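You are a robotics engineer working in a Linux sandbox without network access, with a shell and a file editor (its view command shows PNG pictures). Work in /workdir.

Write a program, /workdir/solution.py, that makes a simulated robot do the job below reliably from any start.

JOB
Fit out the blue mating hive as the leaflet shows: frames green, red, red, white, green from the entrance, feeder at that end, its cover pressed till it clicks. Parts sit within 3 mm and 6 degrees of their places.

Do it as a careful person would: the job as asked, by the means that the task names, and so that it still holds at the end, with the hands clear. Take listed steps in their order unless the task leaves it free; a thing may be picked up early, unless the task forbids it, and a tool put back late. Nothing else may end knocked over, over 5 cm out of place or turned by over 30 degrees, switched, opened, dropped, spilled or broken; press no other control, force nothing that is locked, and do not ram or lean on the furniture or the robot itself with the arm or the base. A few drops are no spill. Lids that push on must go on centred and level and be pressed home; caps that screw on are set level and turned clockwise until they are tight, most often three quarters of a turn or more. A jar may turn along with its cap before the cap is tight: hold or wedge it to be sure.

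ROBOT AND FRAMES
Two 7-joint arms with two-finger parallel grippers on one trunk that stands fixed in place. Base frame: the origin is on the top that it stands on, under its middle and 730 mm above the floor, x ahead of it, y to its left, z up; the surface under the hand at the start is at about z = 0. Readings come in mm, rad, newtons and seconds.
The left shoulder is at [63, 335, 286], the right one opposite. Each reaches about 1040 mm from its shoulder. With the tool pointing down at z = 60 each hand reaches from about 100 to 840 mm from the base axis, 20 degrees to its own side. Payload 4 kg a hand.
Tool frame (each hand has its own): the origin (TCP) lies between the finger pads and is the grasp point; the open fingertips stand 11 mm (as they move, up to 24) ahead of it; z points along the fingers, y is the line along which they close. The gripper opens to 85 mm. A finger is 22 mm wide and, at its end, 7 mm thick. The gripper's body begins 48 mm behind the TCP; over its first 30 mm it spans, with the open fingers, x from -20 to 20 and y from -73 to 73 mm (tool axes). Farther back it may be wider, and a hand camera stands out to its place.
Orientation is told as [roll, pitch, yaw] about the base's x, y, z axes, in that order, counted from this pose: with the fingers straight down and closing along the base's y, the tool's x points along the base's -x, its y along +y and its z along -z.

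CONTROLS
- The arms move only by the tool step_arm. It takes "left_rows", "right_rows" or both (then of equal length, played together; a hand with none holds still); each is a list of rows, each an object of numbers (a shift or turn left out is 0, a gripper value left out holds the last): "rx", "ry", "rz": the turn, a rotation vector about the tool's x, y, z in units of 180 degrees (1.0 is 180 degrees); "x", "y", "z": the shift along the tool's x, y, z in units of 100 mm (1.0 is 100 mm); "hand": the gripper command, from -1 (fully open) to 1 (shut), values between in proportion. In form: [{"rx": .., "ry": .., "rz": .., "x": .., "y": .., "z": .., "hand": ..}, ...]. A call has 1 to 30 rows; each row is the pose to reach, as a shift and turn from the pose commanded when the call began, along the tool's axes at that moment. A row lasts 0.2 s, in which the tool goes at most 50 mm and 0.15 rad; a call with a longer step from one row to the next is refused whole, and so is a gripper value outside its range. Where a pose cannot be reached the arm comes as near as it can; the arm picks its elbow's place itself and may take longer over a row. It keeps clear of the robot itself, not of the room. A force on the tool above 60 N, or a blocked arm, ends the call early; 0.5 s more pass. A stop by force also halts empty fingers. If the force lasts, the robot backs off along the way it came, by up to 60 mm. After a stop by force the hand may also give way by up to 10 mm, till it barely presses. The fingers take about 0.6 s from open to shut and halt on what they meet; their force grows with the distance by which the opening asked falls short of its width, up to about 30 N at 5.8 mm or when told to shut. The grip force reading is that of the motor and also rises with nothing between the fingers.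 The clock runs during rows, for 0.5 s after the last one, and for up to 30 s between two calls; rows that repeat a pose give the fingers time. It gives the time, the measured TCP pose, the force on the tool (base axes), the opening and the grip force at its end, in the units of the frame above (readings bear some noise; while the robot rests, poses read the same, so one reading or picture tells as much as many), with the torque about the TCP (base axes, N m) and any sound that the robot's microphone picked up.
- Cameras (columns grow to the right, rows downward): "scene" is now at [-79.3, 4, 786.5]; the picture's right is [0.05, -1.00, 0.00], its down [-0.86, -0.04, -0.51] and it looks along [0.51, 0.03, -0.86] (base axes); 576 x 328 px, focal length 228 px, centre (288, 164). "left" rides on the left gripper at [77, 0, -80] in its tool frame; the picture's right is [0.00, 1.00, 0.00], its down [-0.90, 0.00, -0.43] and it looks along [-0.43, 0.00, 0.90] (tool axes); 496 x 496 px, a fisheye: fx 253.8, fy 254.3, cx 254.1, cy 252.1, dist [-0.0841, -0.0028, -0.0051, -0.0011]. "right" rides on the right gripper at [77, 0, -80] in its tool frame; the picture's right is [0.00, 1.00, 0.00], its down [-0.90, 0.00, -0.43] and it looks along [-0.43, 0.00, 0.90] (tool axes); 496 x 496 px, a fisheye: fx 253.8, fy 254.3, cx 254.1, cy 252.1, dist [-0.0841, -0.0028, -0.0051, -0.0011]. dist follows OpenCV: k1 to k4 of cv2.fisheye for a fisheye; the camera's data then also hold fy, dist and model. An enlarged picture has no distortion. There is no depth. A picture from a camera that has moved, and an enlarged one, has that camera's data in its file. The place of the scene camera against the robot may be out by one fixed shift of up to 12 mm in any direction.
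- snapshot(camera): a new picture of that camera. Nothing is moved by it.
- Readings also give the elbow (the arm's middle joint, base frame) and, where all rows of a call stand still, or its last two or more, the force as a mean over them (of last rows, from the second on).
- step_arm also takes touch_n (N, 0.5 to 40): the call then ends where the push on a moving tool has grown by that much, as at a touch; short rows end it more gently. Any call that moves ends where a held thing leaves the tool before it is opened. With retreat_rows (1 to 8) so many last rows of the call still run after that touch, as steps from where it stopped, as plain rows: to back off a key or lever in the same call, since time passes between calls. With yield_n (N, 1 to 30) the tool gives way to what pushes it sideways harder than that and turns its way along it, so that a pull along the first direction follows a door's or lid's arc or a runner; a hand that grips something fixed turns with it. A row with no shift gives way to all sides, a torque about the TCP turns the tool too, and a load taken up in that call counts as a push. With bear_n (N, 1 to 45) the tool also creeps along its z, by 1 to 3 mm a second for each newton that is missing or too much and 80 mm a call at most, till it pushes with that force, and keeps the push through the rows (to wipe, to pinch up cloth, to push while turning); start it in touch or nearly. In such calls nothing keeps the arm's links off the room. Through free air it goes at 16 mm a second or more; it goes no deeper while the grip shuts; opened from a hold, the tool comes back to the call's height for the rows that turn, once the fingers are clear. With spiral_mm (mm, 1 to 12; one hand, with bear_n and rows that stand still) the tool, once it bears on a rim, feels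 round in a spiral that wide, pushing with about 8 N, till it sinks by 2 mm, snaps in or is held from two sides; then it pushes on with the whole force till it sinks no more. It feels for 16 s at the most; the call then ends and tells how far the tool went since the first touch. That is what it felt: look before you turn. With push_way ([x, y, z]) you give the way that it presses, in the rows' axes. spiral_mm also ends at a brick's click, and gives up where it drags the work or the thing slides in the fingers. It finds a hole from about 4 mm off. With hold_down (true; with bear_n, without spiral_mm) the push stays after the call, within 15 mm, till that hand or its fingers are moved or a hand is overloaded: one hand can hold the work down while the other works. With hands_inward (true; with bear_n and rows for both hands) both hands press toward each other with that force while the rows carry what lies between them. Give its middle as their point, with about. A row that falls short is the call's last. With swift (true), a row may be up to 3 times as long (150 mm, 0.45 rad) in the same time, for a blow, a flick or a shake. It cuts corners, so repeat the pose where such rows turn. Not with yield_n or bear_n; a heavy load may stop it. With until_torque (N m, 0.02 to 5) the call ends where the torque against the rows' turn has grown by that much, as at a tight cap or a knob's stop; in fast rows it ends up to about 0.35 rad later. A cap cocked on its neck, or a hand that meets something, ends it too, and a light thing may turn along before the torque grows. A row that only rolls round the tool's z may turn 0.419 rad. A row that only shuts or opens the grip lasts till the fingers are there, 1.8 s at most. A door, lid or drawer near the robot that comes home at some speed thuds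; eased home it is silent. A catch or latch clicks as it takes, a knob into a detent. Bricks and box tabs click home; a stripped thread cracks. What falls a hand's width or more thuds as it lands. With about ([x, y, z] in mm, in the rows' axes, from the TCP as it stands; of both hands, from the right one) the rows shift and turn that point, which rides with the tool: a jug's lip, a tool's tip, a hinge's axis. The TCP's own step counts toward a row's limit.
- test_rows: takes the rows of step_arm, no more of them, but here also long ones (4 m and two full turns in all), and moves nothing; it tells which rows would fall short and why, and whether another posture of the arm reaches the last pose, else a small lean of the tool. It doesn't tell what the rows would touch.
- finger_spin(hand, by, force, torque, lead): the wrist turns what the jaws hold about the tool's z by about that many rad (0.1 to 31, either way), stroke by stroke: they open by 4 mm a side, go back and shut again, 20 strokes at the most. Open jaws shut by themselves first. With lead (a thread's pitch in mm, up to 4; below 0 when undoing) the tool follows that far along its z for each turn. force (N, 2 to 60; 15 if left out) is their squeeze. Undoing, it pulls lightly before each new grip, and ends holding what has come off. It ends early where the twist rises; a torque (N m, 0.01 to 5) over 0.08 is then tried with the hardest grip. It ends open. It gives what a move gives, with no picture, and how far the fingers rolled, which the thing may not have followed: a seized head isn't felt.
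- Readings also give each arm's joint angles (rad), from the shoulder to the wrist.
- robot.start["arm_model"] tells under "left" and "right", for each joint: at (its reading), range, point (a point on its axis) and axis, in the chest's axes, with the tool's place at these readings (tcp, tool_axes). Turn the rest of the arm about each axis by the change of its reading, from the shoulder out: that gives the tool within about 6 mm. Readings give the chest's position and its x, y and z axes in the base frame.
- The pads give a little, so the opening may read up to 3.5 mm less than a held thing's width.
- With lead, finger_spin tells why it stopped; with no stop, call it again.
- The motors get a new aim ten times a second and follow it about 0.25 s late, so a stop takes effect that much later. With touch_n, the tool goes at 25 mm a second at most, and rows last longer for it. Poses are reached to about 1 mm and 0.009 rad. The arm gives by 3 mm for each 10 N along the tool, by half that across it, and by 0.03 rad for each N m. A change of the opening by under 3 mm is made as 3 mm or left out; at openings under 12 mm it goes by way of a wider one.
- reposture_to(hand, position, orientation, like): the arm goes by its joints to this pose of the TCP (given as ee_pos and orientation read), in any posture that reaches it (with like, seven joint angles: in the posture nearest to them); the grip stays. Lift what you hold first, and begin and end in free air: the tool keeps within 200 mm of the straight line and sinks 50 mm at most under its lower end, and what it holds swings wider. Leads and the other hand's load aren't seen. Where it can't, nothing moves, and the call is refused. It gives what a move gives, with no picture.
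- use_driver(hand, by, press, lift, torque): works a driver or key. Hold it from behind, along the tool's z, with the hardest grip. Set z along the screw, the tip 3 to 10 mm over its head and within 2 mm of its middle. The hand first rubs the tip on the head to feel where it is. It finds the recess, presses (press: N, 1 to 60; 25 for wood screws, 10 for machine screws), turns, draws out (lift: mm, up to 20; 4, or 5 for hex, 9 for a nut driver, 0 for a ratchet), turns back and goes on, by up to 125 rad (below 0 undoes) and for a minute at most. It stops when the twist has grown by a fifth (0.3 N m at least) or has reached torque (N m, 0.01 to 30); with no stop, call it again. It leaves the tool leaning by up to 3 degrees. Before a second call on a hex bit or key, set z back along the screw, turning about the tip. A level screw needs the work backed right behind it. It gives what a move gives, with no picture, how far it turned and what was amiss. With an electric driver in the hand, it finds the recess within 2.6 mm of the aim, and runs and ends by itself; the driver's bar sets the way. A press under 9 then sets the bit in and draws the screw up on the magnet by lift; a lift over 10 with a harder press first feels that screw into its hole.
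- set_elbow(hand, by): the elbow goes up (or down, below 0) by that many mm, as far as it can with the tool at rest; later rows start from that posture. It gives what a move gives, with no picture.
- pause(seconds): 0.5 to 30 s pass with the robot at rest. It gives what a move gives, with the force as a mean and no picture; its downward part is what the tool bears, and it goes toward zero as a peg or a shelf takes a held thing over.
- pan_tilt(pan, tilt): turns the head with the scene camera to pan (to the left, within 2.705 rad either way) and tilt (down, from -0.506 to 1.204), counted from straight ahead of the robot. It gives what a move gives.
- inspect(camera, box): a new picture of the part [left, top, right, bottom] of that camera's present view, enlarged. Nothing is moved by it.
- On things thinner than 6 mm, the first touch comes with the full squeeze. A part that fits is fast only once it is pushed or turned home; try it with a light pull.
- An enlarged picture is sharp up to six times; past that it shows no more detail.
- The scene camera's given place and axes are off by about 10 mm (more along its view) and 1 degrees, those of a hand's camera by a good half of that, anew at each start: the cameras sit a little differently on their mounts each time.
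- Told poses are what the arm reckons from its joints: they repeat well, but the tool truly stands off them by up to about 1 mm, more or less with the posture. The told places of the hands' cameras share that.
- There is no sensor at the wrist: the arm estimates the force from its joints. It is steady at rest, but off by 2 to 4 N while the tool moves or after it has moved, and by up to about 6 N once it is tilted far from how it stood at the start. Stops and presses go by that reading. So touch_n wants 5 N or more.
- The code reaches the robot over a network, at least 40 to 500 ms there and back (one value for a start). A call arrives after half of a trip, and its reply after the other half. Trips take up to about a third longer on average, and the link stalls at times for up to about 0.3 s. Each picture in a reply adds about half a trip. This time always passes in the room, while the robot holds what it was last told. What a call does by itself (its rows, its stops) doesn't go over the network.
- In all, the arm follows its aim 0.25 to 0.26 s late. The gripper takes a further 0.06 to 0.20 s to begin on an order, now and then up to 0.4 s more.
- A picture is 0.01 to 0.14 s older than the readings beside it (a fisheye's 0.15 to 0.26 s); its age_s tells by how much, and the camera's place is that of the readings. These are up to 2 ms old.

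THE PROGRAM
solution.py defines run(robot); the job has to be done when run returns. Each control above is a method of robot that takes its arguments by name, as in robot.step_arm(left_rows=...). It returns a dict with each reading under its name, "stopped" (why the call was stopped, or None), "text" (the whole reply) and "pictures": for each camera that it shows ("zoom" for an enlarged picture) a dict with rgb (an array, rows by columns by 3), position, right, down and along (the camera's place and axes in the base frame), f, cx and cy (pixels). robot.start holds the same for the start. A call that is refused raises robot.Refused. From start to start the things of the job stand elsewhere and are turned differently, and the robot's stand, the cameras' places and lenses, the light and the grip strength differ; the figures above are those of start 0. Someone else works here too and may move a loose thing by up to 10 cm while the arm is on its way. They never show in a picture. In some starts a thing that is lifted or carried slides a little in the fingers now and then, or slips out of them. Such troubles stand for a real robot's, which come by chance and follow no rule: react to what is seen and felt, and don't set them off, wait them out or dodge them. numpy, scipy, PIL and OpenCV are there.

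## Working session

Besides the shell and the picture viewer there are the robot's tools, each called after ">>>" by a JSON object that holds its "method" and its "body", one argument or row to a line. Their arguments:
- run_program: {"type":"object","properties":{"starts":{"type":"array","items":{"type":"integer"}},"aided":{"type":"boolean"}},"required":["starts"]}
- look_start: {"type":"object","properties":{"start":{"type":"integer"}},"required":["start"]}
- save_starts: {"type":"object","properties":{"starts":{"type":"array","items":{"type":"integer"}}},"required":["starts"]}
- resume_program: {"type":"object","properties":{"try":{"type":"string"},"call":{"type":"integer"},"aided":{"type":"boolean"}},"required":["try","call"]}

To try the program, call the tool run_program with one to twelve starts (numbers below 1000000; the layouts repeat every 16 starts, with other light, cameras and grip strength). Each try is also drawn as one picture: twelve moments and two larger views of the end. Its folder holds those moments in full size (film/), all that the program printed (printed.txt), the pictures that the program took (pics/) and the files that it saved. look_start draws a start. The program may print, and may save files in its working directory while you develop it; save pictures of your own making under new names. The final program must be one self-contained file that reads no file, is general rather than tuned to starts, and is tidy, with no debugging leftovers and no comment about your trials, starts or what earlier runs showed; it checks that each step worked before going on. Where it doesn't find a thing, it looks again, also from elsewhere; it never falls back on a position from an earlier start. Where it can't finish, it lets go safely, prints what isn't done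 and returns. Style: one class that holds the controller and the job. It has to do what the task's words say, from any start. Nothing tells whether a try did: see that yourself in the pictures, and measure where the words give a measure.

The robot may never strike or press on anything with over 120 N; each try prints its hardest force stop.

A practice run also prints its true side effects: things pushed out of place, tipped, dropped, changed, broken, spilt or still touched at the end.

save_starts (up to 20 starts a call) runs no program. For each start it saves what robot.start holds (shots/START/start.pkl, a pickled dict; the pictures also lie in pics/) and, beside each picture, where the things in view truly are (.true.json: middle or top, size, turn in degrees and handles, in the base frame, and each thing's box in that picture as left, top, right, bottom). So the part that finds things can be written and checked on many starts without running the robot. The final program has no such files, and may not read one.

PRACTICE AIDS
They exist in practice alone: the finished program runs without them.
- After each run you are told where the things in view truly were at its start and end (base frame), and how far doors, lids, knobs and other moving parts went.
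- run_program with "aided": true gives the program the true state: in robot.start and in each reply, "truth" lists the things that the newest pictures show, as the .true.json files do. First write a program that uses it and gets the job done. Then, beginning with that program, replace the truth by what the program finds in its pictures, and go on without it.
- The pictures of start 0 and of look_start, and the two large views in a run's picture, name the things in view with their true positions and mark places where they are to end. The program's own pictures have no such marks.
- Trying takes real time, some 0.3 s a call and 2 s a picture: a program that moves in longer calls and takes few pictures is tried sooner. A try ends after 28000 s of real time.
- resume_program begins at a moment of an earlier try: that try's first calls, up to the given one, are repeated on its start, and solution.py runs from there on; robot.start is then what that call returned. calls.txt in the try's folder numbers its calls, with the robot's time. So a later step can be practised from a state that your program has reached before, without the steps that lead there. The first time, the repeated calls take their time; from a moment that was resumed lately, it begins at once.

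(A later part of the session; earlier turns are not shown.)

```bash
cd /workdir && wc -l src/*.py && cat src/a_head.py
```

```text
  282 src/a_head.py
  185 src/b_sight.py
  602 src/c_robot.py
   95 src/z_dev.py
 1164 total
"""Fits out the mating hive: gate, frames, crown board, queen cage, feeder, bee guard, cover, roof.

Things are spotted by the colour and outline of their tops, and then measured by fitting their
edges to pictures from the hand cameras, which are first calibrated on the hive. One hand carries
a part while the other watches, so the part is lined up by sight before it is lowered by touch.

Lengths are in mm and angles in degrees. A pose is a 4 x 4 matrix. A thing's own frame has its
origin under its middle and z up; the hive's y points to its entrance.
"""
from types import SimpleNamespace as Record

import cv2
import numpy as np
from scipy.spatial.transform import Rotation

X, Y, Z = EYE = np.eye(3)


# Poses

def shift(x=0.0, y=0.0, z=0.0):
    pose = np.eye(4)
    pose[:3, 3] = x, y, z
    return pose


def turn(x=0.0, y=0.0, z=0.0):
    pose = np.eye(4)
    pose[:3, :3] = Rotation.from_rotvec([x, y, z], degrees=True).as_matrix()
    return pose


def twist(step):
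    return shift(*step[:3]) @ turn(*step[3:])


def inverse(pose):
    return np.linalg.inv(pose)


def between(start, end):
    """The shift and turn that lead from one pose to another, in the axes of the first."""
    way = inverse(start) @ end
    return np.r_[way[:3, 3], Rotation.from_matrix(way[:3, :3]).as_rotvec(degrees=True)]


def apply(pose, points):
    return np.asarray(points, float) @ pose[:3, :3].T + pose[:3, 3]


def place(pose):
    return pose[:3, 3].copy()


def bearing(vector):
    return np.degrees(np.arctan2(vector[1], vector[0]))


def tilt(pose):
    return np.degrees(np.arccos(np.clip(pose[2, 2], -1, 1)))


def levelled(pose):
    return shift(*place(pose)) @ turn(z=bearing(pose[:, 0]))


def length(vectors):
    return np.linalg.norm(vectors, axis=-1)


def unit(vectors):
    return vectors / (length(vectors)[..., None] + 1e-12)


# Shapes: points on edges, to be sought in pictures, and solids, which hide what is behind them.
# An edge point has a direction, the normals of its two faces, a radius of rounding, a flag that
# tells if it shows between two visible faces, and weights on log RGB by which its thing stands out.

BLUE, WOOD, RED, GREEN = (-1, 0, 1), (1, 0, -1), (1, -1, 0), (-0.5, 1, -0.5)
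YELLOW, ORANGE, WHITE, PLAIN = (0, 1, -1), (1, -0.5, -0.5), (0, 0, 1), (0, 0, 0)
TOP, FOOT, POSTS = "x-+ x++ y-+ y++ ", "x-- x+- y-- y+- ", "z-- z-+ z+- z++ "


def shape(*pieces, edges=None, boxes=(), tubes=()):
    return Record(
        edges=np.vstack([np.empty((0, 17)) if edges is None else edges] + [p.edges for p in pieces]),
        boxes=list(boxes) + [box for p in pieces for box in p.boxes],
        tubes=list(tubes) + [tube for p in pieces for tube in p.tubes])


def edge(points, direction, face, other_face, colour, rounding=0.0, crease=True):
    columns = points, direction, face, other_face, [rounding], [crease], colour
    return shape(edges=np.hstack(
        [np.broadcast_to(column, (len(points), np.shape(column)[-1])) for column in columns]))


def block(x, y, z, colour=PLAIN, edges="", rounding=0.0, crease=True):
    """A box. The edge 'x+-' runs along x, on the high side in y and the low side in z."""
    low, high = np.sort([x, y, z], axis=1).T.astype(float)
    pieces = []
    for name in edges.split():
        axis = "xyz".index(name[0])
        faces = np.delete(EYE, axis, 0) * [[1 if sign == "+" else -1] for sign in name[1:]]
        size = high - low - 2 * rounding
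        count = int(np.clip(size[axis] / 4, 7, 20))
        along = np.outer((np.arange(count) + 0.5) / count - 0.5, EYE[axis])
        points = (low + high) / 2 + size * (faces.sum(0) / 2 + along)
        pieces.append(edge(points, EYE[axis], *faces, colour, rounding, crease))
    inset = 0.05 + 0.3 * rounding
    return shape(*pieces, boxes=[(low + inset, high - inset)])


def circle(radius, z, colour=PLAIN, face=(1, 0), other_face=(0, 1), y=0.0, crease=True):
    """A round edge; the normals of its faces are given as (outward, upward)."""
    angles = np.linspace(0, 2 * np.pi, int(np.clip(2 * radius, 24, 64)), endpoint=False)
    out = np.stack([np.cos(angles), np.sin(angles), 0 * angles], 1)
    faces = [unit(out * outward + Z * upward) for outward, upward in (face, other_face)]
    return edge(out * radius + (0, y, z), np.cross(Z, out), *faces, colour, crease=crease)


def cylinder(radius, foot, top, colour=PLAIN, bevel=0.0, bore=0.0):
    axis = np.outer(np.linspace(foot + 1, top - bevel - 1, int(np.clip((top - foot) / 3, 1, 10))), Z)
    pieces = [edge(axis, Z, a * X, b * Y, colour, radius, False) for a in (-1, 1) for b in (-1, 1)]
    pieces.append(circle(radius, foot, colour, other_face=(0, -1)))
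    if bevel:
        pieces.append(circle(radius, top - bevel, colour, other_face=(1, 1), crease=False))
    pieces.append(circle(radius - bevel, top, colour, face=(1, bevel and 1)))
    if bore:
        pieces.append(circle(bore, top, colour, face=(-1, 0)))
    return shape(*pieces, tubes=[(radius, bore, foot, top - bevel / 2)])


def hive_shape():
    pieces = [block((-77, 77), (-99.5, 130.4), (0, 10), WOOD, "x++ y-+ y++", 1.5, False)]
    for side, out, inward in ((-1, "-", "+"), (1, "+", "-")):
        posts = f"y{out}+ z{out}- z{out}+"
        pieces += [
            block((side * 73, side * 77), (-99.5, 99.5), (10, 133), BLUE, posts, crease=False),
            block((-77, 77), (side * 95.5, side * 99.5), (10, 133), BLUE, f"x{out}+", crease=False),
            block((side * 76, side * 89), (-91, 91), (94, 104), WOOD, f"y{out}+ y{out}-", 1.5, False),
            block((side * 25.5, side * 33), (99.5, 108.2), (10, 50), WOOD,
                  f"y{out}+ x++ z{out}+ z{out}-", 1),
            block((side * 18.8, side * 25.5), (104.7, 108.2), (10, 50), WOOD,
                  f"y{inward}+ x++ z{inward}+ z{inward}-", 1)]
    return shape(*pieces)


def frame_shape(colour):
    return shape(block((-72, 72), (-9, 9), (90, 100), colour, TOP + FOOT + POSTS, 1),
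                 block((52, 58), (-9, 9), (0, 90), PLAIN, "z+- z++", 0.5),
                 block((-58, -52), (-9, 9), (0, 90), PLAIN, "z-- z-+", 0.5),
                 block((-52, 52), (-7, 7), (0, 90)))


def finger_lead(opening):
    """How far the fingertips stand ahead of the TCP."""
    return np.sqrt(57.2 ** 2 - (opening / 2 - 5.7) ** 2) - 32.8


def gripper_shape(opening):
    tip, pad = finger_lead(opening), opening / 2
    pieces = [shape(tubes=[(46, 0, -400, -70)]), block((-21, 21), (-70, 70), (-80, -55))]
    for side in (-1, 1):
        pieces += [block((-12.5, 12.5), (side * (pad - 1), side * (pad + 9)), (tip - 40, tip + 1.5)),
                   block((-13, 13), (side * (pad + 2), side * (pad + 18)), (-55, tip - 4)),
                   block((-21, 21), (side * min(pad, 15), side * (pad / 2 + 52)), (-55, tip - 43))]
    return shape(*pieces)


def outline(form, eye):
    """The edge points of a shape as seen from the eye, which is given in the shape's frame."""
    middle, direction, face, other_face, rounding, crease, colour = np.split(
        form.edges, [3, 6, 9, 12, 13, 14], axis=1)
    sight = unit(eye - middle)
    facing = ((face * sight).sum(1) > 0).astype(int) + ((other_face * sight).sum(1) > 0)
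    ridge = unit(face + other_face)
    side = unit(np.cross(direction, sight))
    side *= np.where((side * ridge).sum(1) < 0, -1, 1)[:, None]
    normal = np.where(facing[:, None] == 2, ridge, side)
    shows = (facing == 1) | ((facing == 2) & (crease[:, 0] > 0))
    points = middle + normal * rounding
    return points[shows], direction[shows], normal[shows], (colour * (facing[:, None] == 1))[shows]


def hidden(form, points, eye):
    """Which points a shape's solids hide from the eye; both are given in the shape's frame."""
    way = eye - points
    way = np.where(abs(way) < 1e-9, 1e-9, way)
    result = np.zeros(len(points), bool)
    for low, high in form.boxes:
        ends = np.sort([(low - points) / way, (high - points) / way], axis=0)
        result |= np.maximum(ends[0].max(1), 0) < np.minimum(ends[1].min(1), 1)
    for radius, bore, foot, top in form.tubes:
        ends = np.sort([(z - points[:, 2]) / way[:, 2] for z in (foot + 0.3, top - 0.3)], axis=0)
        enter, leave = np.maximum(ends[0], 0), np.minimum(ends[1], 1)
        nearest = -(points * way)[:, :2].sum(1) / (way * way)[:, :2].sum(1)
        inner, first, last = (length((points + way * share[:, None])[:, :2])
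                              for share in (np.clip(nearest, enter, leave), enter, leave))
        result |= (enter < leave) & (inner < radius - 0.3) & (np.maximum(first, last) > bore + 0.1)
    return result


# The kit

def mark(colour, height, size, corner=0.0, wall=np.inf, y=0.0):
    """The top face by which a thing is spotted: a rounded rectangle, or a ring along its border."""
    return Record(colour=colour, centre=(0, y, height), size=size, corner=corner, wall=wall)


def part(name, form, top_mark, **more):
    """rest, sunk: height of its foot where it is stored, and how much of it a holder hides.
    twins: turns about z that leave it the same.
    width, pinch: the width and the middle of the grip. room: for each finger as it comes down.
    across: heading of the line that the fingers close along, from y. leans: of the tool about it.
    sway: how readily a picture is believed that shows it tilted. focus: the reach of a picture of it.
    near: height over its seat at which it is about to engage. short: at which the way down may end."""
    usual = dict(rest=0, sunk=-1, twins=(0,), room=7, across=-90, leans=(0, 10, -10, 20, -20), sway=8,
                 focus=80, short=2.0)
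    return Record(name=name, shape=form, mark=top_mark, **{**usual, **more})


def frame(name, colour, key):
    return part(f"{name} frame", frame_shape(key), mark(colour, 100, (144, 18)), rest=7, sunk=89, twins=(0, 180),
                width=18, pinch=(0, 0, 97), room=3.5, across=0, leans=(0, 10, -10), near=23, short=5.5,
                focus=125)


BOARD_THICKNESS = 12.0
ROUND = (0, 90, 180, 270)
HANDLE_BROWN = (110, 45, 32)
HIVE = part("hive", hive_shape(), mark((50, 100, 140), 133, (154, 199), wall=5), focus=150)
GATE = part("entrance gate",
            shape(block((-25, 25), (0, 4), (0, 90), YELLOW, TOP + FOOT + POSTS),
                  block((-7, 7), (1, 29), (70, 88), YELLOW, "x++ x+- y-+ y++ y-- y+- z-+ z++", 1.5)),
            mark((215, 170, 35), 88, (14, 29), y=14.5), sunk=45, width=14, pinch=(0, 29.3, 76),
            leans=(0, 8, 13, 16, 18, -10, -20), near=45, short=4.0, focus=100)
GREEN_FRAME = frame("green", (70, 150, 70), GREEN)
RED_FRAME = frame("red", (210, 60, 50), RED)
WHITE_FRAME = frame("white", (240, 240, 235), WHITE)
CROWN = part("crown board",
             shape(block((-72, 72), (-94.5, 94.5), (0, 7), WOOD, TOP + FOOT),
                   circle(12.8, 7, face=(-1, 0), y=47), circle(7.6, 7, face=(-1, 0), y=-52.5),
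                   block((-45, 45), (-20, -8), (7, 25), RED, TOP + POSTS, 1.5)),
             mark(HANDLE_BROWN, 25, (90, 12), y=-14), width=12, pinch=(0, -14, 15), across=0,
             near=12, focus=135)
CAGE = part("queen cage",
            shape(cylinder(11, 50, 64, ORANGE, bevel=2), cylinder(6.5, 0, 50, ORANGE)),
            mark((235, 120, 45), 64, (22, 22), 11), rest=3, sunk=49.5, twins=ROUND, width=22,
            pinch=(0, 0, 57.7), leans=(0, 6, -6, 12, -12), sway=1, near=55)
FEEDER = part("feeder",
              shape(cylinder(40, 6, 37, bore=37), circle(6, 26), shape(tubes=[(9, 0, 0, 25), (40, 0, 6, 9)])),
              mark((235, 232, 225), 37, (80, 80), 40, wall=3), rest=4, twins=ROUND, width=18,
              pinch=(0, 0, 17), leans=(0, 6, -6), near=11, focus=95)
GUARD = part("bee guard", cylinder(14, 0, 25, BLUE, bevel=1), mark((130, 180, 205), 25, (28, 28), 14),
             twins=ROUND, width=28, pinch=(0, 0, 10), leans=(0, 6, -6), sway=0.2, near=22, focus=70)
COVER = part("feeder cover",
             shape(cylinder(41, 3, 6, GREEN), cylinder(12, 6, 19, bevel=2)),
             mark((70, 150, 70), 6, (82, 82), 41), twins=ROUND, width=24,
             pinch=(0, 0, 13.5), leans=(0,), near=9, short=3.5)
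ROOF = part("roof",
            shape(block((-86, 86), (-108.5, 108.5), (82, 83), PLAIN, TOP),
                  block((-85, 85), (-107.5, 107.5), (0, 82), PLAIN, FOOT + POSTS),
                  block((-10, 10), (-60, 60), (83, 104), RED, TOP + POSTS, 2)),
            mark(HANDLE_BROWN, 104, (20, 120)), twins=(0, 180), width=20, pinch=(0, 0, 91.5),
            near=30, focus=170)

# The leaflet's steps: a part, the thing that takes it, and its seat in that thing's frame.
STEPS = [
    (GATE, HIVE, shift(0, 100.1, 10)),
    (GREEN_FRAME, HIVE, shift(0, 70, 25)),
    (RED_FRAME, HIVE, shift(0, 35, 25)),
    (RED_FRAME, HIVE, shift(0, 0, 25)),
    (WHITE_FRAME, HIVE, shift(0, -35, 25)),
    (GREEN_FRAME, HIVE, shift(0, -70, 25)),
    (CROWN, HIVE, shift(0, 0, 126)),
    (CAGE, CROWN, shift(0, -52.5, -43)),
    (FEEDER, CROWN, shift(0, 47, 1)),
    (GUARD, FEEDER, shift(0, 0, 9)),
    (COVER, FEEDER, shift(0, 0, 35)),
    (ROOF, HIVE, shift(0, 0, 108)),
]
```

```bash
cd /workdir && cat src/b_sight.py
```

```text
# Pictures

MOUNT_SLANT = 25.5
MOUNT = shift(77, 0, -80) @ turn(y=-MOUNT_SLANT) @ turn(z=90)
CELL = 1.5


def camera_pose(shot):
    axes = np.stack([shot["right"], shot["down"], shot["along"]], 1)
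    pose = shift(*shot["position"])
    pose[:3, :3] = Rotation.from_matrix(axes).as_matrix()
    return pose


def project(picture, camera, points):
    local = apply(inverse(camera), points)
    depth = np.maximum(local[..., 2:], 1.0)
    return local[..., :2] / depth * picture.f + picture.centre, depth[..., 0]


def sample(image, pixels, border=cv2.BORDER_REPLICATE):
    return cv2.remap(image, (pixels - 0.5).astype(np.float32), None, cv2.INTER_CUBIC, borderMode=border)


def likeness(rgb, colour):
    """How much each pixel looks like a colour, from 0 to 1, whatever its shade."""
    logs, wanted = np.log(rgb.astype(np.float32) + 8), np.log(np.float32(colour) + 8)
    hue, wanted_hue = logs[..., ::2] - logs[..., 1:2], wanted[::2] - wanted[1]
    result = np.exp(-(length(hue - wanted_hue) / (0.3 + 0.25 * length(wanted_hue))) ** 2)
    if min(colour) > 200:
        result *= np.minimum(np.exp(3 * (logs[..., 1] - np.percentile(logs[..., 1], 99))), 1)
    return result.astype(np.float32)


def stencil(top, yaw):
    """Weights that compare a top face with a band around it."""
    band = np.clip(min(top.size) / 3, 5, 8)
    count = int((length(np.array(top.size)) / 2 + band) / CELL) + 1
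    x, y = np.meshgrid(*[CELL * np.arange(-count, count + 1)] * 2)
    corner = abs(apply(turn(z=-yaw), np.dstack([x, y, 0 * x]))[..., :2]) - np.divide(top.size, 2) + top.corner
    distance = length(np.maximum(corner, 0)) + np.minimum(corner.max(-1), 0) - top.corner
    inside, around = (distance < 0) & (distance > -top.wall), (distance > 1) & (distance < band)
    return (inside / inside.sum() - around / around.sum()).astype(np.float32)


def spot(picture, camera, top, floor, count=4):
    """Where a top face stands out best in a picture, as (score, pose of its thing), best first."""
    offsets = np.arange(-picture.radius * 1.3, picture.radius * 1.3, CELL)
    x, y = np.meshgrid(offsets, offsets)
    grid = np.dstack([x + picture.point[0], y + picture.point[1], 0 * x + floor + top.centre[2]])
    plan = sample(likeness(picture.rgb, top.colour), project(picture, camera, grid)[0], cv2.BORDER_CONSTANT)
    yaws = [0] if top.corner else np.arange(0, 180, 5 if max(top.size) > 50 else 15)
    scores = np.array([cv2.filter2D(plan, -1, stencil(top, yaw), borderType=cv2.BORDER_CONSTANT)
                       for yaw in yaws])
    best, found = scores.max(0), []
    for _ in range(count):
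        cell = np.unravel_index(best.argmax(), best.shape)
        yaw = yaws[scores[:, cell[0], cell[1]].argmax()]
        found.append((best[cell], shift(*grid[cell]) @ turn(z=yaw)))
        best[length(grid - grid[cell]) < 28] = -1
    return [(score, pose) for score, pose in found if score > 0.05]


def edge_offsets(picture, pixels, normals, colours, roam, reach):
    """How many pixels along its normal each point lies off the edge in the picture (nan for none).
    All points together may lie up to roam pixels off, and each one up to reach pixels more."""
    span = int(roam + reach + 4)
    steps = np.arange(-2 * span, 2 * span + 1) / 2
    line = pixels[:, None] + steps[:, None] * normals[:, None]
    tangents = (normals[:, ::-1] * (-1, 1))[:, None]
    profile = sum(sample(picture.tone, line + aside * tangents) for aside in (-1.5, 0, 1.5)) / 3
    slope = length(np.roll(profile, -1, 1) - np.roll(profile, 1, 1))
    before, after = np.roll(slope, 1, 1), np.roll(slope, -1, 1)
    keyed = (2 * np.log(np.maximum(profile, 1)) * colours[:, None]).sum(2)
    contrast = np.roll(keyed, 4, 1) - np.roll(keyed, -4, 1)
    merit = np.minimum(slope, 1.2) * ((slope >= before) & (slope > after) & (slope > picture.grain))
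    merit *= np.where(colours.any(1)[:, None], np.clip((contrast - 0.06) / 0.15, 0, 1), 1)
    merit[:, abs(steps) > span - 3] = 0
    expected = np.zeros((len(pixels), 1))
    if roam:
        shifts = np.dstack(np.meshgrid(*[np.linspace(-roam, roam, 41)] * 2)).reshape(-1, 2)
        shifts = shifts[length(shifts) <= roam]
        wide = cv2.blur(cv2.dilate(merit.astype(np.float32), np.ones((1, 5 + 2 * int(roam / 20)))), (7, 1))
        votes = np.take_along_axis(wide, np.rint(2 * (normals @ shifts.T + span)).astype(int), 1).sum(0)
        expected = normals @ shifts[[(votes * (1 - 0.1 * length(shifts) / roam)).argmax()]].T
    miss = abs(steps - expected) / reach
    score = merit * np.exp(-miss ** 2) * (miss <= 1)
    pick = np.arange(len(score)), score.argmax(1)
    curve = np.minimum(before - 2 * slope + after, -1e-6)[pick]
    return np.where(score[pick] > 0.02, steps[pick[1]] + (before - after)[pick] / curve / 4, np.nan)


# Bodies: things with a pose, which may be told in the frame of a parent. A fit moves a body about
# its pivot, along and round the pivot's axes, by about its freedom in each.

LOOSE, STANDING = (30, 30, 5, 0.05, 0.05, 15), (30, 30, 0.5, 0.03, 0.03, 10)
SEATED = (0.3, 0.3, 0.1, 0.05, 0.05, 0.2)
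ARM_ERROR, MOUNT_ERROR = (0.4, 0.4, 0.4, 0.08, 0.08, 0.08), (6, 6, 6, 0.7, 0.7, 0.7)


def body(kind, pose, freedom, parent=None, sunk=-1):
    return Record(part=kind, pose=pose, freedom=freedom, parent=parent, pivot=shift(*kind.mark.centre),
                  sunk=sunk, support=0.0, evidence=0)


def world(thing):
    return thing.pose if thing.parent is None else thing.parent.pose @ thing.pose


def visible_edges(picture, camera, thing, solids):
    """A body's edge points that a picture shows: places, pixels, normals in the picture, depths,
    colours, and the normals of the planes through the camera and the edges."""
    pose, eye = world(thing), place(camera)
    points, directions, normals, colours = outline(thing.part.shape, apply(inverse(pose), eye))
    shows = points[:, 2] > thing.sunk
    points, directions, normals = apply(pose, points), directions @ pose[:3, :3].T, normals @ pose[:3, :3].T
    pixels, depths = project(picture, camera, points)
    shows &= (pixels > 6).all(1) & (pixels < np.array(picture.rgb.shape[1::-1]) - 6).all(1)
    for form, at in solids:
        back = inverse(at)
        shows[shows] = ~hidden(form, apply(back, (points + 0.15 * normals)[shows]), apply(back, eye))
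    planes = np.cross(directions, points - eye)
    planes *= np.where((planes * normals).sum(1) < 0, -1, 1)[:, None]
    across = planes @ camera[:3, :2]
    planes /= length(across)[:, None] + 1e-12
    return [values[shows] for values in (points, pixels, unit(across), depths, colours, planes)]


def lever(pivot, points, planes):
    """How far points move along the planes' normals for each mm and degree of a step at the pivot."""
    axes = pivot[:3, :3]
    return np.hstack([planes @ axes, np.radians(np.cross(points - place(pivot), planes) @ axes)])


def fit(pictures, groups, screens=(), roam=10.0, mounts=()):
    """Moves bodies till their edges lie on those in the pictures, and notes the share that do as
    their support. Each group is first sought as a whole, up to roam mm off. Screens are bodies that
    only hide things. The camera mounts that are named are fitted too."""
    things = [thing for group in groups for thing in group]
    slacks = [Record(pose=np.eye(4), pivot=np.eye(4), freedom=ARM_ERROR) for _ in pictures]
    unknowns = things + slacks + list(mounts)
    slots = {id(unknown): slice(6 * i, 6 * i + 6) for i, unknown in enumerate(unknowns)}
    stiffness = np.concatenate([unknown.freedom for unknown in unknowns]).astype(float) ** -2
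    moved = np.zeros(len(stiffness))
    for share, reach in ((1, 8), (0.4, 6), (0, 4), (0, 3), (0, 2), (0, 2)):
        equations, tally = [np.zeros((0, len(moved) + 2))], {id(thing): np.zeros(2) for thing in things}
        for picture, slack in zip(pictures, slacks):
            camera = picture.pose @ picture.mount.pose @ slack.pose
            solids = picture.grippers + [(thing.part.shape, world(thing)) for thing in (*things, *screens)]
            for group in groups:
                seen = [visible_edges(picture, camera, thing, solids) for thing in group]
                owners = np.repeat(np.arange(len(group)), [len(edges[0]) for edges in seen])
                if not len(owners):
                    continue
                points, pixels, normals, depths, colours, planes = map(np.concatenate, zip(*seen))
                scale = picture.f / depths
                offsets = edge_offsets(picture, pixels, normals, colours,
                                       min(share * roam * np.median(scale), 90), reach)
                rows = np.zeros((len(points), len(moved)))
                for index, thing in enumerate(group):
                    own = owners == index
                    tally[id(thing)] += (abs(offsets[own]) < 0.9 + 0.2 * scale[own]).sum(), own.sum()
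                    for mover in (thing, thing.parent):
                        if id(mover) in slots:
                            rows[own, slots[id(mover)]] = lever(world(mover) @ mover.pivot, points[own], planes[own])
                for mover in (slack, picture.mount):
                    if id(mover) in slots:
                        rows[:, slots[id(mover)]] = -lever(camera, points, planes)
                noise = np.hypot(0.3, 0.15 * scale) * np.sqrt(np.bincount(owners)[owners] / 12 + 1)
                equations.append(np.c_[rows * scale[:, None], offsets, noise][np.isfinite(offsets)])
        equations = np.vstack(equations)
        rows, offsets, noise = equations[:, :-2], equations[:, -2], equations[:, -1]
        weights = noise ** -2
        for softness in np.geomspace(4 * reach, 0.25 * reach, 10):
            step = np.linalg.solve(rows.T @ (rows * weights[:, None]) + np.diag(stiffness),
                                   rows.T @ (weights * offsets) - stiffness * moved)
            weights = noise ** -2 / (1 + ((offsets - rows @ step) / softness) ** 2)
        moved += step
        for unknown in unknowns:
            unknown.pose = unknown.pose @ unknown.pivot @ twist(step[slots[id(unknown)]]) @ inverse(unknown.pivot)
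    for thing in things:
        hits, shown = tally[id(thing)]
        thing.support, thing.evidence = hits / max(shown, 20), 2 * hits - shown
```

```bash
cd /workdir && sed -n 1,420p src/c_robot.py
```

```text
# The robot

HANDS = ("left", "right")
DOWN = turn(y=180)
OPEN = 85.0
PINCH_DEPTH = 6.0
HOVER = 42.0
FREE_HEIGHT = 310.0
EYE_HEIGHT = 420.0
BRISK, STEADY, GENTLE, CREEP = 200.0, 110.0, 25.0, 12.0
TOUCH = 7.0
FOUND, TRACKED = 0.6, 0.5
ATTEMPTS = 5


def step_row(step):
    return dict(zip(("x", "y", "z", "rx", "ry", "rz"), map(float, np.r_[step[:3] / 100, step[3:] / 180])))


def view_pose(point, heading, slant, distance):
    """The tool's pose at which its camera looks at a point, slanted from straight down."""
    facing = shift(*point) @ turn(z=heading) @ turn(y=-slant) @ DOWN @ turn(z=90)
    return facing @ shift(z=-distance) @ inverse(MOUNT)


def misfit(kind, pose, goal):
    """How far, seen from above, any edge of a part lies from where it should."""
    points = kind.shape.edges[:, :3]
    return length((apply(pose, points) - apply(goal, points))[:, :2]).max()


def nearest_twin(kind, goal, pose):
    """Of the poses that look the same as the goal, the one nearest to the given pose."""
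    yaw = between(goal, pose)[5]
    if kind.twins != ROUND:
        yaw = min(kind.twins, key=lambda twin: length(between(goal @ turn(z=twin), pose)[3:]))
    return goal @ turn(z=yaw)


class HiveFitter:
    """Controls the two arms and does the job with them."""

    def __init__(self, robot):
        self.robot = robot
        self.state = dict(robot.start)
        self.aims = {hand: self.tool(hand) for hand in HANDS}
        self.mounts = {camera: Record(pose=np.eye(4) if camera == "scene" else MOUNT, pivot=np.eye(4),
                                      freedom=MOUNT_ERROR) for camera in HANDS + ("scene",)}
        self.overviews = []
        self.hive = None
        self.fitted = []

    # Readings and motion

    def call(self, control, **arguments):
        reply = getattr(self.robot, control)(**arguments)
        self.state.update(reply)
        return reply

    def tool(self, hand):
        pose = shift(*self.state[hand + "_ee_pos"])
        pose[:3, :3] = Rotation.from_euler("xyz", self.state[hand + "_orientation"]).as_matrix()
        return pose @ DOWN

    def holds(self, hand, kind):
        return abs(self.state[hand + "_grip_width"] - kind.width) < 4.5 and self.state[hand + "_grasp_force"] > 5

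    def move(self, hand, *goals, speed=STEADY, **options):
        """Goes through the goals on straight lines. Tells if it got to the last one."""
        poses = [self.aims[hand]]
        for goal in goals:
            start, way = poses[-1], between(poses[-1], goal)
            count = int(max(length(way[:3]) / (0.2 * speed), length(way[3:]) / 7)) + 1
            poses += [start @ twist(way * (row + 1) / count) for row in range(count)]
        for first in range(1, len(poses), 30):
            start, batch = self.aims[hand], poses[first:first + 30]
            rows = [step_row(between(start, pose)) for pose in batch]
            stopped = self.call("step_arm", **{hand + "_rows": rows}, **options)["stopped"]
            miss = between(self.tool(hand), batch[-1])
            if stopped or length(miss[:3]) > (8 if "touch_n" in options else 3) or length(miss[3:]) > 3:
                self.aims[hand] = self.tool(hand)
                return False
            self.aims[hand] = batch[-1] @ twist(miss * (0 if "touch_n" in options else -0.3))
        return True

    def lower(self, hand, depth, speed=GENTLE):
        """Goes straight down till it touches, by depth at most. Tells how much of that is left."""
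        floor = self.aims[hand][2, 3] - depth
        left = depth
        for _ in range(3):
            self.move(hand, shift(z=floor - self.aims[hand][2, 3]) @ self.aims[hand], speed=speed, touch_n=TOUCH)
            gained, left = left - (self.tool(hand)[2, 3] - floor), self.tool(hand)[2, 3] - floor
            if left < 12 or gained < 2:
                break
        return left

    def rise(self, hand, height, speed=STEADY):
        return self.move(hand, shift(z=height) @ self.aims[hand], speed=speed)

    def grip(self, hand, opening):
        if abs(self.state[hand + "_grip_width"] - opening) > 1:
            if self.call("step_arm", **{hand + "_rows": [{"hand": 1 - 2 * opening / OPEN}]})["stopped"]:
                self.aims[hand] = self.tool(hand)

    def press(self, hand, force, seconds=0.2, **options):
        """Bears straight down on what lies under the hand. Tells if something clicked."""
        way = [float(value) for value in -self.aims[hand][2, :3]]
        reply = self.call("step_arm", **{hand + "_rows": [{}] * round(seconds / 0.2)}, bear_n=force,
                          push_way=way, **options)
        self.aims[hand] = self.tool(hand)
        heard = " ".join(line for line in reply["text"].splitlines() if line.startswith("heard"))
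        return "snap" in heard or "click" in heard

    def travel(self, hand, goal):
        """Takes an empty hand through free air to a pose, in the arm's natural posture."""
        way = between(self.aims[hand], goal)
        if length(way[:3]) < 20 and length(way[3:]) < 5:
            return
        if self.aims[hand][2, 3] < FREE_HEIGHT - 45:
            self.rise(hand, FREE_HEIGHT - self.aims[hand][2, 3], BRISK)
        joints = self.joints_for(hand, goal)
        try:
            reply = self.call("reposture_to", hand=hand, position=place(goal).tolist(),
                              orientation=Rotation.from_matrix((goal @ DOWN)[:3, :3]).as_euler("xyz").tolist(),
                              **({} if joints is None else {"like": joints.tolist()}))
            self.aims[hand] = self.tool(hand) if reply["stopped"] else goal
        except self.robot.Refused:
            self.move(hand, goal, speed=BRISK)

    def park(self, hand):
        outward = np.sign(self.shoulder(hand)[1])
        self.travel(hand, shift(*self.shoulder(hand) + (330, 60 * outward, 120)) @ turn(z=180) @ DOWN)

    # Kinematics

    def shoulder(self, hand):
        return np.add(self.state["arm_model"][hand]["point"][1], self.state["chest position"])

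    def forward(self, hand, joints):
        """The tool's pose at these joint angles, with a point on each joint's axis and the axes."""
        model = self.state["arm_model"][hand]
        points, axes = np.array(model["point"]), unit(np.array(model["axis"]))
        pose, tool = shift(*self.state["chest position"]), shift(*model["tcp"])
        tool[:3, :3] = np.transpose(model["tool_axes"])
        for joint, rotation in enumerate(Rotation.from_rotvec(axes * (joints - model["at"])[:, None]).as_matrix()):
            link = shift(*points[joint] - rotation @ points[joint])
            link[:3, :3] = rotation
            points[joint], axes[joint] = apply(pose, points[joint]), pose[:3, :3] @ axes[joint]
            pose = pose @ link
        return pose @ tool, points, axes

    def joints_for(self, hand, goal, start=None):
        """Joint angles with the elbow up that reach a pose with room to spare, or None.
        With start, they are those that the arm comes to from there."""
        joints = start
        if start is None:
            model = self.state["arm_model"][hand]
            azimuth = np.radians(bearing(apply(goal, -310 * Z) - self.shoulder(hand)))
            joints = np.array([azimuth * np.sign(model["axis"][0][2]), 0.5, 0, 1.3, 0, 1.3, 0])
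        for _ in range(25):
            tool, points, axes = self.forward(hand, joints)
            spin = Rotation.from_matrix(goal[:3, :3] @ tool[:3, :3].T).as_rotvec()
            error = np.r_[(place(goal) - place(tool)) / 300, spin]
            if length(error) < 0.003:
                break
            slopes = np.hstack([np.cross(axes, place(tool) - points) / 300, axes]).T * (1, 1, 0, 1, 1, 1, 1)
            step = slopes.T @ np.linalg.solve(slopes @ slopes.T + 1e-3 * np.eye(6), error)
            joints = joints + step / max(1, abs(step).max() / 0.5)
        else:
            return None
        if start is None:
            joints = (joints + np.pi) % (2 * np.pi) - np.pi
        low, high = np.transpose(self.state["arm_model"][hand]["range"])
        return joints if (joints > low + 0.2).all() and (joints < high - 0.15).all() else None

    def hand_for(self, point):
        """The hand of the nearer arm, unless that would have to fold up too tightly."""
        reaches = {hand: length((point - self.shoulder(hand))[:2]) for hand in HANDS}
        return min(HANDS, key=lambda hand: (reaches[hand] < 280, reaches[hand]))

    def first_reachable(self, hand, goals):
        return next((goal for goal in goals if self.joints_for(hand, goal) is not None), None)

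    # Seeing

    def picture(self, camera, point, radius):
        """An enlarged picture of what lies within a radius of a point."""
        lens, mount = self.robot.start["pictures"][camera], self.mounts[camera]
        eye = camera_pose(lens) if camera == "scene" else self.tool(camera) @ mount.pose
        local = apply(inverse(eye), point)
        size, centre = np.array(lens["rgb"].shape[1::-1]), np.array([lens["cx"], lens["cy"]])
        if camera == "scene":
            middle = centre + lens["f"] * local[:2] / max(local[2], 1)
            half = lens["f"] * radius / length(local) * np.sqrt(size / size[::-1])
            low, high = np.zeros(2), size
        else:
            middle = centre + lens["f"] * unit(local[:2]) * np.arctan2(length(local[:2]), local[2])
            half = lens["f"] * np.clip(np.arctan2(radius, length(local)), 0.17, 0.6)
            low, high = centre - 0.66 * lens["f"], centre + 0.66 * lens["f"]
        middle = np.clip(middle, low + half, high - half)
        box = np.r_[middle - half, middle + half].astype(int).tolist()
        shot = self.robot.inspect(camera=camera, box=box)["pictures"]["zoom"]
        pose = camera_pose(shot)
        if camera != "scene":
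            pose = pose @ inverse(MOUNT)
            pose[:3, 3] = self.state[camera + "_ee_pos"]
        tone = cv2.GaussianBlur(np.sqrt(shot["rgb"].astype(np.float32) + 10), (0, 0), 0.6)
        return Record(rgb=shot["rgb"], tone=tone, grain=max(0.15, 3 * np.median(length(np.diff(tone, axis=0)))),
                      f=shot["f"], centre=np.array([shot["cx"], shot["cy"]]), pose=pose, mount=mount,
                      point=point, radius=radius,
                      grippers=[(gripper_shape(self.state[hand + "_grip_width"]), self.tool(hand)) for hand in HANDS])

    def survey(self):
        """Takes new pictures of the whole workplace from the head, with the arms out of the way."""
        for hand in HANDS:
            self.park(hand)
        self.overviews = [self.picture("scene", np.array([x, y, 50.0]), 220)
                          for x in (290, 660) for y in (-330, 0, 330)]

    def floor(self):
        return BOARD_THICKNESS if self.hive is None else self.hive.pose[2, 3]

    def assembly(self):
        return [] if self.hive is None else [self.hive] + self.fitted

    def hints(self, kind, expected):
        """Places at which to look for a thing, the likeliest first."""
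        if expected is not None:
            yield expected
        for again in (False, True):
            if again:
                self.survey()
            matches = [thing for picture in self.overviews for thing in self.matches(picture, kind)]
            points = []
            for thing in sorted(matches, key=lambda thing: -thing.colour_score * (thing.evidence + 60)):
                point = apply(thing.pose, kind.mark.centre)
                if all(length(point - other) > 80 for other in points):
                    points.append(point)
            yield from points[:4]
        for x, y in ((450, 0), (450, -270), (450, 270), (220, 200), (220, -200), (700, -270), (700, 0), (700, 270)):
            yield np.array([x, y, self.floor() + kind.mark.centre[2]])

    def matches(self, picture, kind, levels=()):
        """The places in a picture that look most like a thing standing upright, each as a body."""
        camera, found = picture.pose @ picture.mount.pose, []
        for level in (self.floor() + kind.rest, *levels):
            for score, pose in spot(picture, camera, kind.mark, level):
                for flip in (0, 180) if kind.twins == (0,) else (0,):
                    facing = self.hive.pose[:, 0] if kind.twins == ROUND else pose[:, 0]
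                    guess = shift(*place(pose)) @ turn(z=bearing(facing) + flip)
                    thing = body(kind, guess @ shift(*np.negative(kind.mark.centre)), LOOSE, sunk=kind.sunk)
                    thing.colour_score = score
                    for roam in (8, 3):
                        fit([picture], [[thing]], [] if kind is HIVE else self.assembly(), roam=roam)
                    if not any(other.part is kind and length(place(world(other)) - place(thing.pose)) < 15
                               for other in self.fitted):
                        found.append(thing)
        return found

    def recognise(self, picture, kind):
        """The best match for a thing in a picture from above, or None."""
        hinted = picture.point[2] - kind.mark.centre[2]
        levels = [hinted] if abs(hinted - self.floor() - kind.rest) > 15 else []
        return max((thing for thing in self.matches(picture, kind, levels) if thing.support > FOUND),
                   key=lambda thing: thing.colour_score * thing.evidence, default=None)

    def search(self, kind, expected=None, chosen=None):
        """Finds a thing with a hand's camera. Returns the hand, the thing and the picture."""
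        tried = []
        for point in self.hints(kind, expected):
            if any(length((point - other)[:2]) < 80 for other in tried):
                continue
            hand = chosen or self.hand_for(point)
            heading = bearing(self.shoulder(hand) - point)
            view = self.first_reachable(hand, (
                view_pose(point, heading + aside, slant, (EYE_HEIGHT - point[2]) / np.cos(np.radians(slant)))
                for slant in (10, 0, 25, -10, 35) for aside in (0, 60, -60)))
            if view is None:
                continue
            tried.append(point)
            self.make_way(hand, point)
            self.grip(hand, OPEN)
            self.travel(hand, view)
            picture = self.picture(hand, point, kind.focus / 2 + 110)
            thing = self.recognise(picture, kind)
            if thing is not None:
                return hand, thing, picture
        raise RuntimeError(f"the {kind.name} was not found")

    def calibrate(self):
        """Finds the hive and, from several views of it, how the cameras sit on the hands."""
        first_hand, rough, first = self.search(HIVE)
        pictures, mounts = [first], [self.mounts[hand] for hand in HANDS]
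        point = apply(rough.pose, 110 * Z)
        for hand in (first_hand, self.other(first_hand)):
            self.park(self.other(hand))
            self.grip(hand, OPEN)
            for aside, slant, distance in ((-110, 25, 310), (-50, 5, 310), (0, 35, 340), (60, 0, 390), (120, 25, 310)):
                heading = bearing(self.shoulder(hand) - point) + aside
                view = self.first_reachable(hand, (view_pose(point, heading, slant * share, distance)
                                                   for share in (1, 0.6, 0.2)))
                if view is not None:
                    self.travel(hand, view)
                    pictures.append(self.picture(hand, point, HIVE.focus))
        trials = []
        for offset in (0, 6, -6, 12, -12):
            hive = body(HIVE, shift(z=offset) @ levelled(rough.pose), (30, 30, 15, 0.02, 0.02, 10))
            for mount in mounts:
                mount.pose = MOUNT
            for roam in (25, 18, 10, 4):
                fit(pictures, [[hive]], roam=roam, mounts=mounts)
            trials.append((hive, [mount.pose for mount in mounts]))
        hive, poses = max(trials, key=lambda trial: trial[0].evidence)
        for mount, pose in zip(mounts, poses):
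            mount.pose = pose
        turned = body(HIVE, hive.pose @ turn(z=180), hive.freedom)
        fit(pictures, [[turned]], roam=0)
        hive = max(hive, turned, key=lambda thing: thing.evidence)
        fit(pictures, [[hive]], roam=0, mounts=mounts)
        if hive.support > FOUND + 0.1:
            self.hive = body(HIVE, hive.pose, STANDING)

    def refind_hive(self, pictures):
        """Looks for the hive afresh in pictures that don't show it where it was."""
        best = body(HIVE, self.hive.pose, STANDING)
        for x in range(-100, 101, 50):
            for y in range(-100, 101, 50):
                for yaw in (0, 12, -12):
                    guess = body(HIVE, self.hive.pose @ shift(x, y) @ turn(z=yaw), STANDING)
                    fit(pictures, [[guess]], self.fitted, roam=36)
                    best = max(best, guess, key=lambda thing: thing.support)
        if best.support > FOUND:
            self.hive.pose = best.pose

    def watch(self, hand, thing, focus):
        """Measures a part that is held or set down against the hive, with both hands' cameras."""
        point = (apply(world(thing), thing.part.mark.centre) + focus) / 2
        radius = thing.part.focus + length(point - focus) / 2
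        pictures = [self.picture(camera, point, radius) for camera in (hand, self.other(hand))]
        hive, expected = self.hive.pose, thing.pose
        fit(pictures, [self.assembly(), [thing]], roam=6)
        if self.hive.support < TRACKED:
            self.hive.pose = hive
            self.refind_hive(pictures)
            thing.pose = expected
            fit(pictures, [self.assembly(), [thing]], roam=6)
        best = thing.support, thing.pose
        for lean in (0, 7, -7, 15, -15, 25, -25):
            if best[0] < 0.8:
                thing.pose = expected @ thing.pivot @ turn(y=lean) @ inverse(thing.pivot)
                fit(pictures, [[thing]], self.assembly(), roam=18)
                if thing.support > best[0] + 0.1:
                    best = thing.support, thing.pose
        thing.pose = best[1]
        fit(pictures, [self.assembly(), [thing]], roam=0)
        return thing.support > TRACKED and self.hive.support > TRACKED

    # The job

    @staticmethod
    def other(hand):
        return HANDS[hand == "left"]

    def side(self, hand):
        """The way along the hive's x, 1 or -1, to the side on which a hand works."""
        return np.sign((self.shoulder(hand) - self.shoulder(self.other(hand))) @ self.hive.pose[:3, 0])

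    def post(self, hand):
        """Sends an idle hand to where it watches the hive from its own side."""
        point = apply(self.hive.pose, (0, 20, 130))
        view = self.first_reachable(hand, (
            view_pose(point, bearing(self.hive.pose[:, 1]) + self.side(hand) * angle, 52, 370)
            for angle in (125, 110, 90, 70, 50)))
        if view is None:
            self.park(hand)
        else:
            self.travel(hand, view)
        self.grip(hand, OPEN)

    def make_way(self, hand, point):
        """Keeps the other hand from where this one is going to work."""
        idle = self.other(hand)
        if self.hive is None or apply(inverse(self.hive.pose), point)[0] * self.side(idle) > 45:
            self.park(idle)
        else:
            self.post(idle)

    def carry_height(self):
        """The height at which a part's foot passes over everything."""
        return 25 + max(apply(world(thing), thing.part.shape.edges[:, :3])[:, 2].max() for thing in self.assembly())

    def plan(self, hand, thing, goal):
        """Chooses how to hold a part so that the arm reaches all along the way to its goal.
        Returns the tool's pose in the part's frame and the part's pose once it is up, or None."""
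        kind, best = thing.part, None
        present = self.joints_for(hand, self.aims[hand])
        height = self.carry_height()
        toward = unit((place(goal) - place(thing.pose)) * (1, 1, 0))
        for lean, flip, twin in ((a, b, c) for a in kind.leans for b in (0, 180) for c in kind.twins):
            hold = (shift(*kind.pinch) @ turn(z=kind.across) @ turn(y=lean) @ turn(z=flip) @ DOWN
                    @ shift(z=PINCH_DEPTH - finger_lead(kind.width)))
            seated = goal @ turn(z=twin)
            cost = abs(lean) + length(between(thing.pose, seated)[3:]) / 4
            if best is not None and cost > best[0]:
                continue
            for back in (0, 45, 90, 135):
                up = shift(*back * toward + Z * max(height - thing.pose[2, 3], HOVER)) @ thing.pose
                over = shift(z=height - goal[2, 3]) @ seated
                route = [up, shift(z=HOVER) @ thing.pose, thing.pose, up, up @ twist(between(up, over) / 2), over, seated]
                joints, strain = present, 0.0
                for pose in route:
                    joints = self.joints_for(hand, pose @ hold, joints)
                    if joints is None:
                        break
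                    strain = max(strain, abs(joints[6]))
                else:
                    total = cost + back / 4 + 3 * strain
                    if best is None or total < best[0]:
                        best = total, hold, up
```

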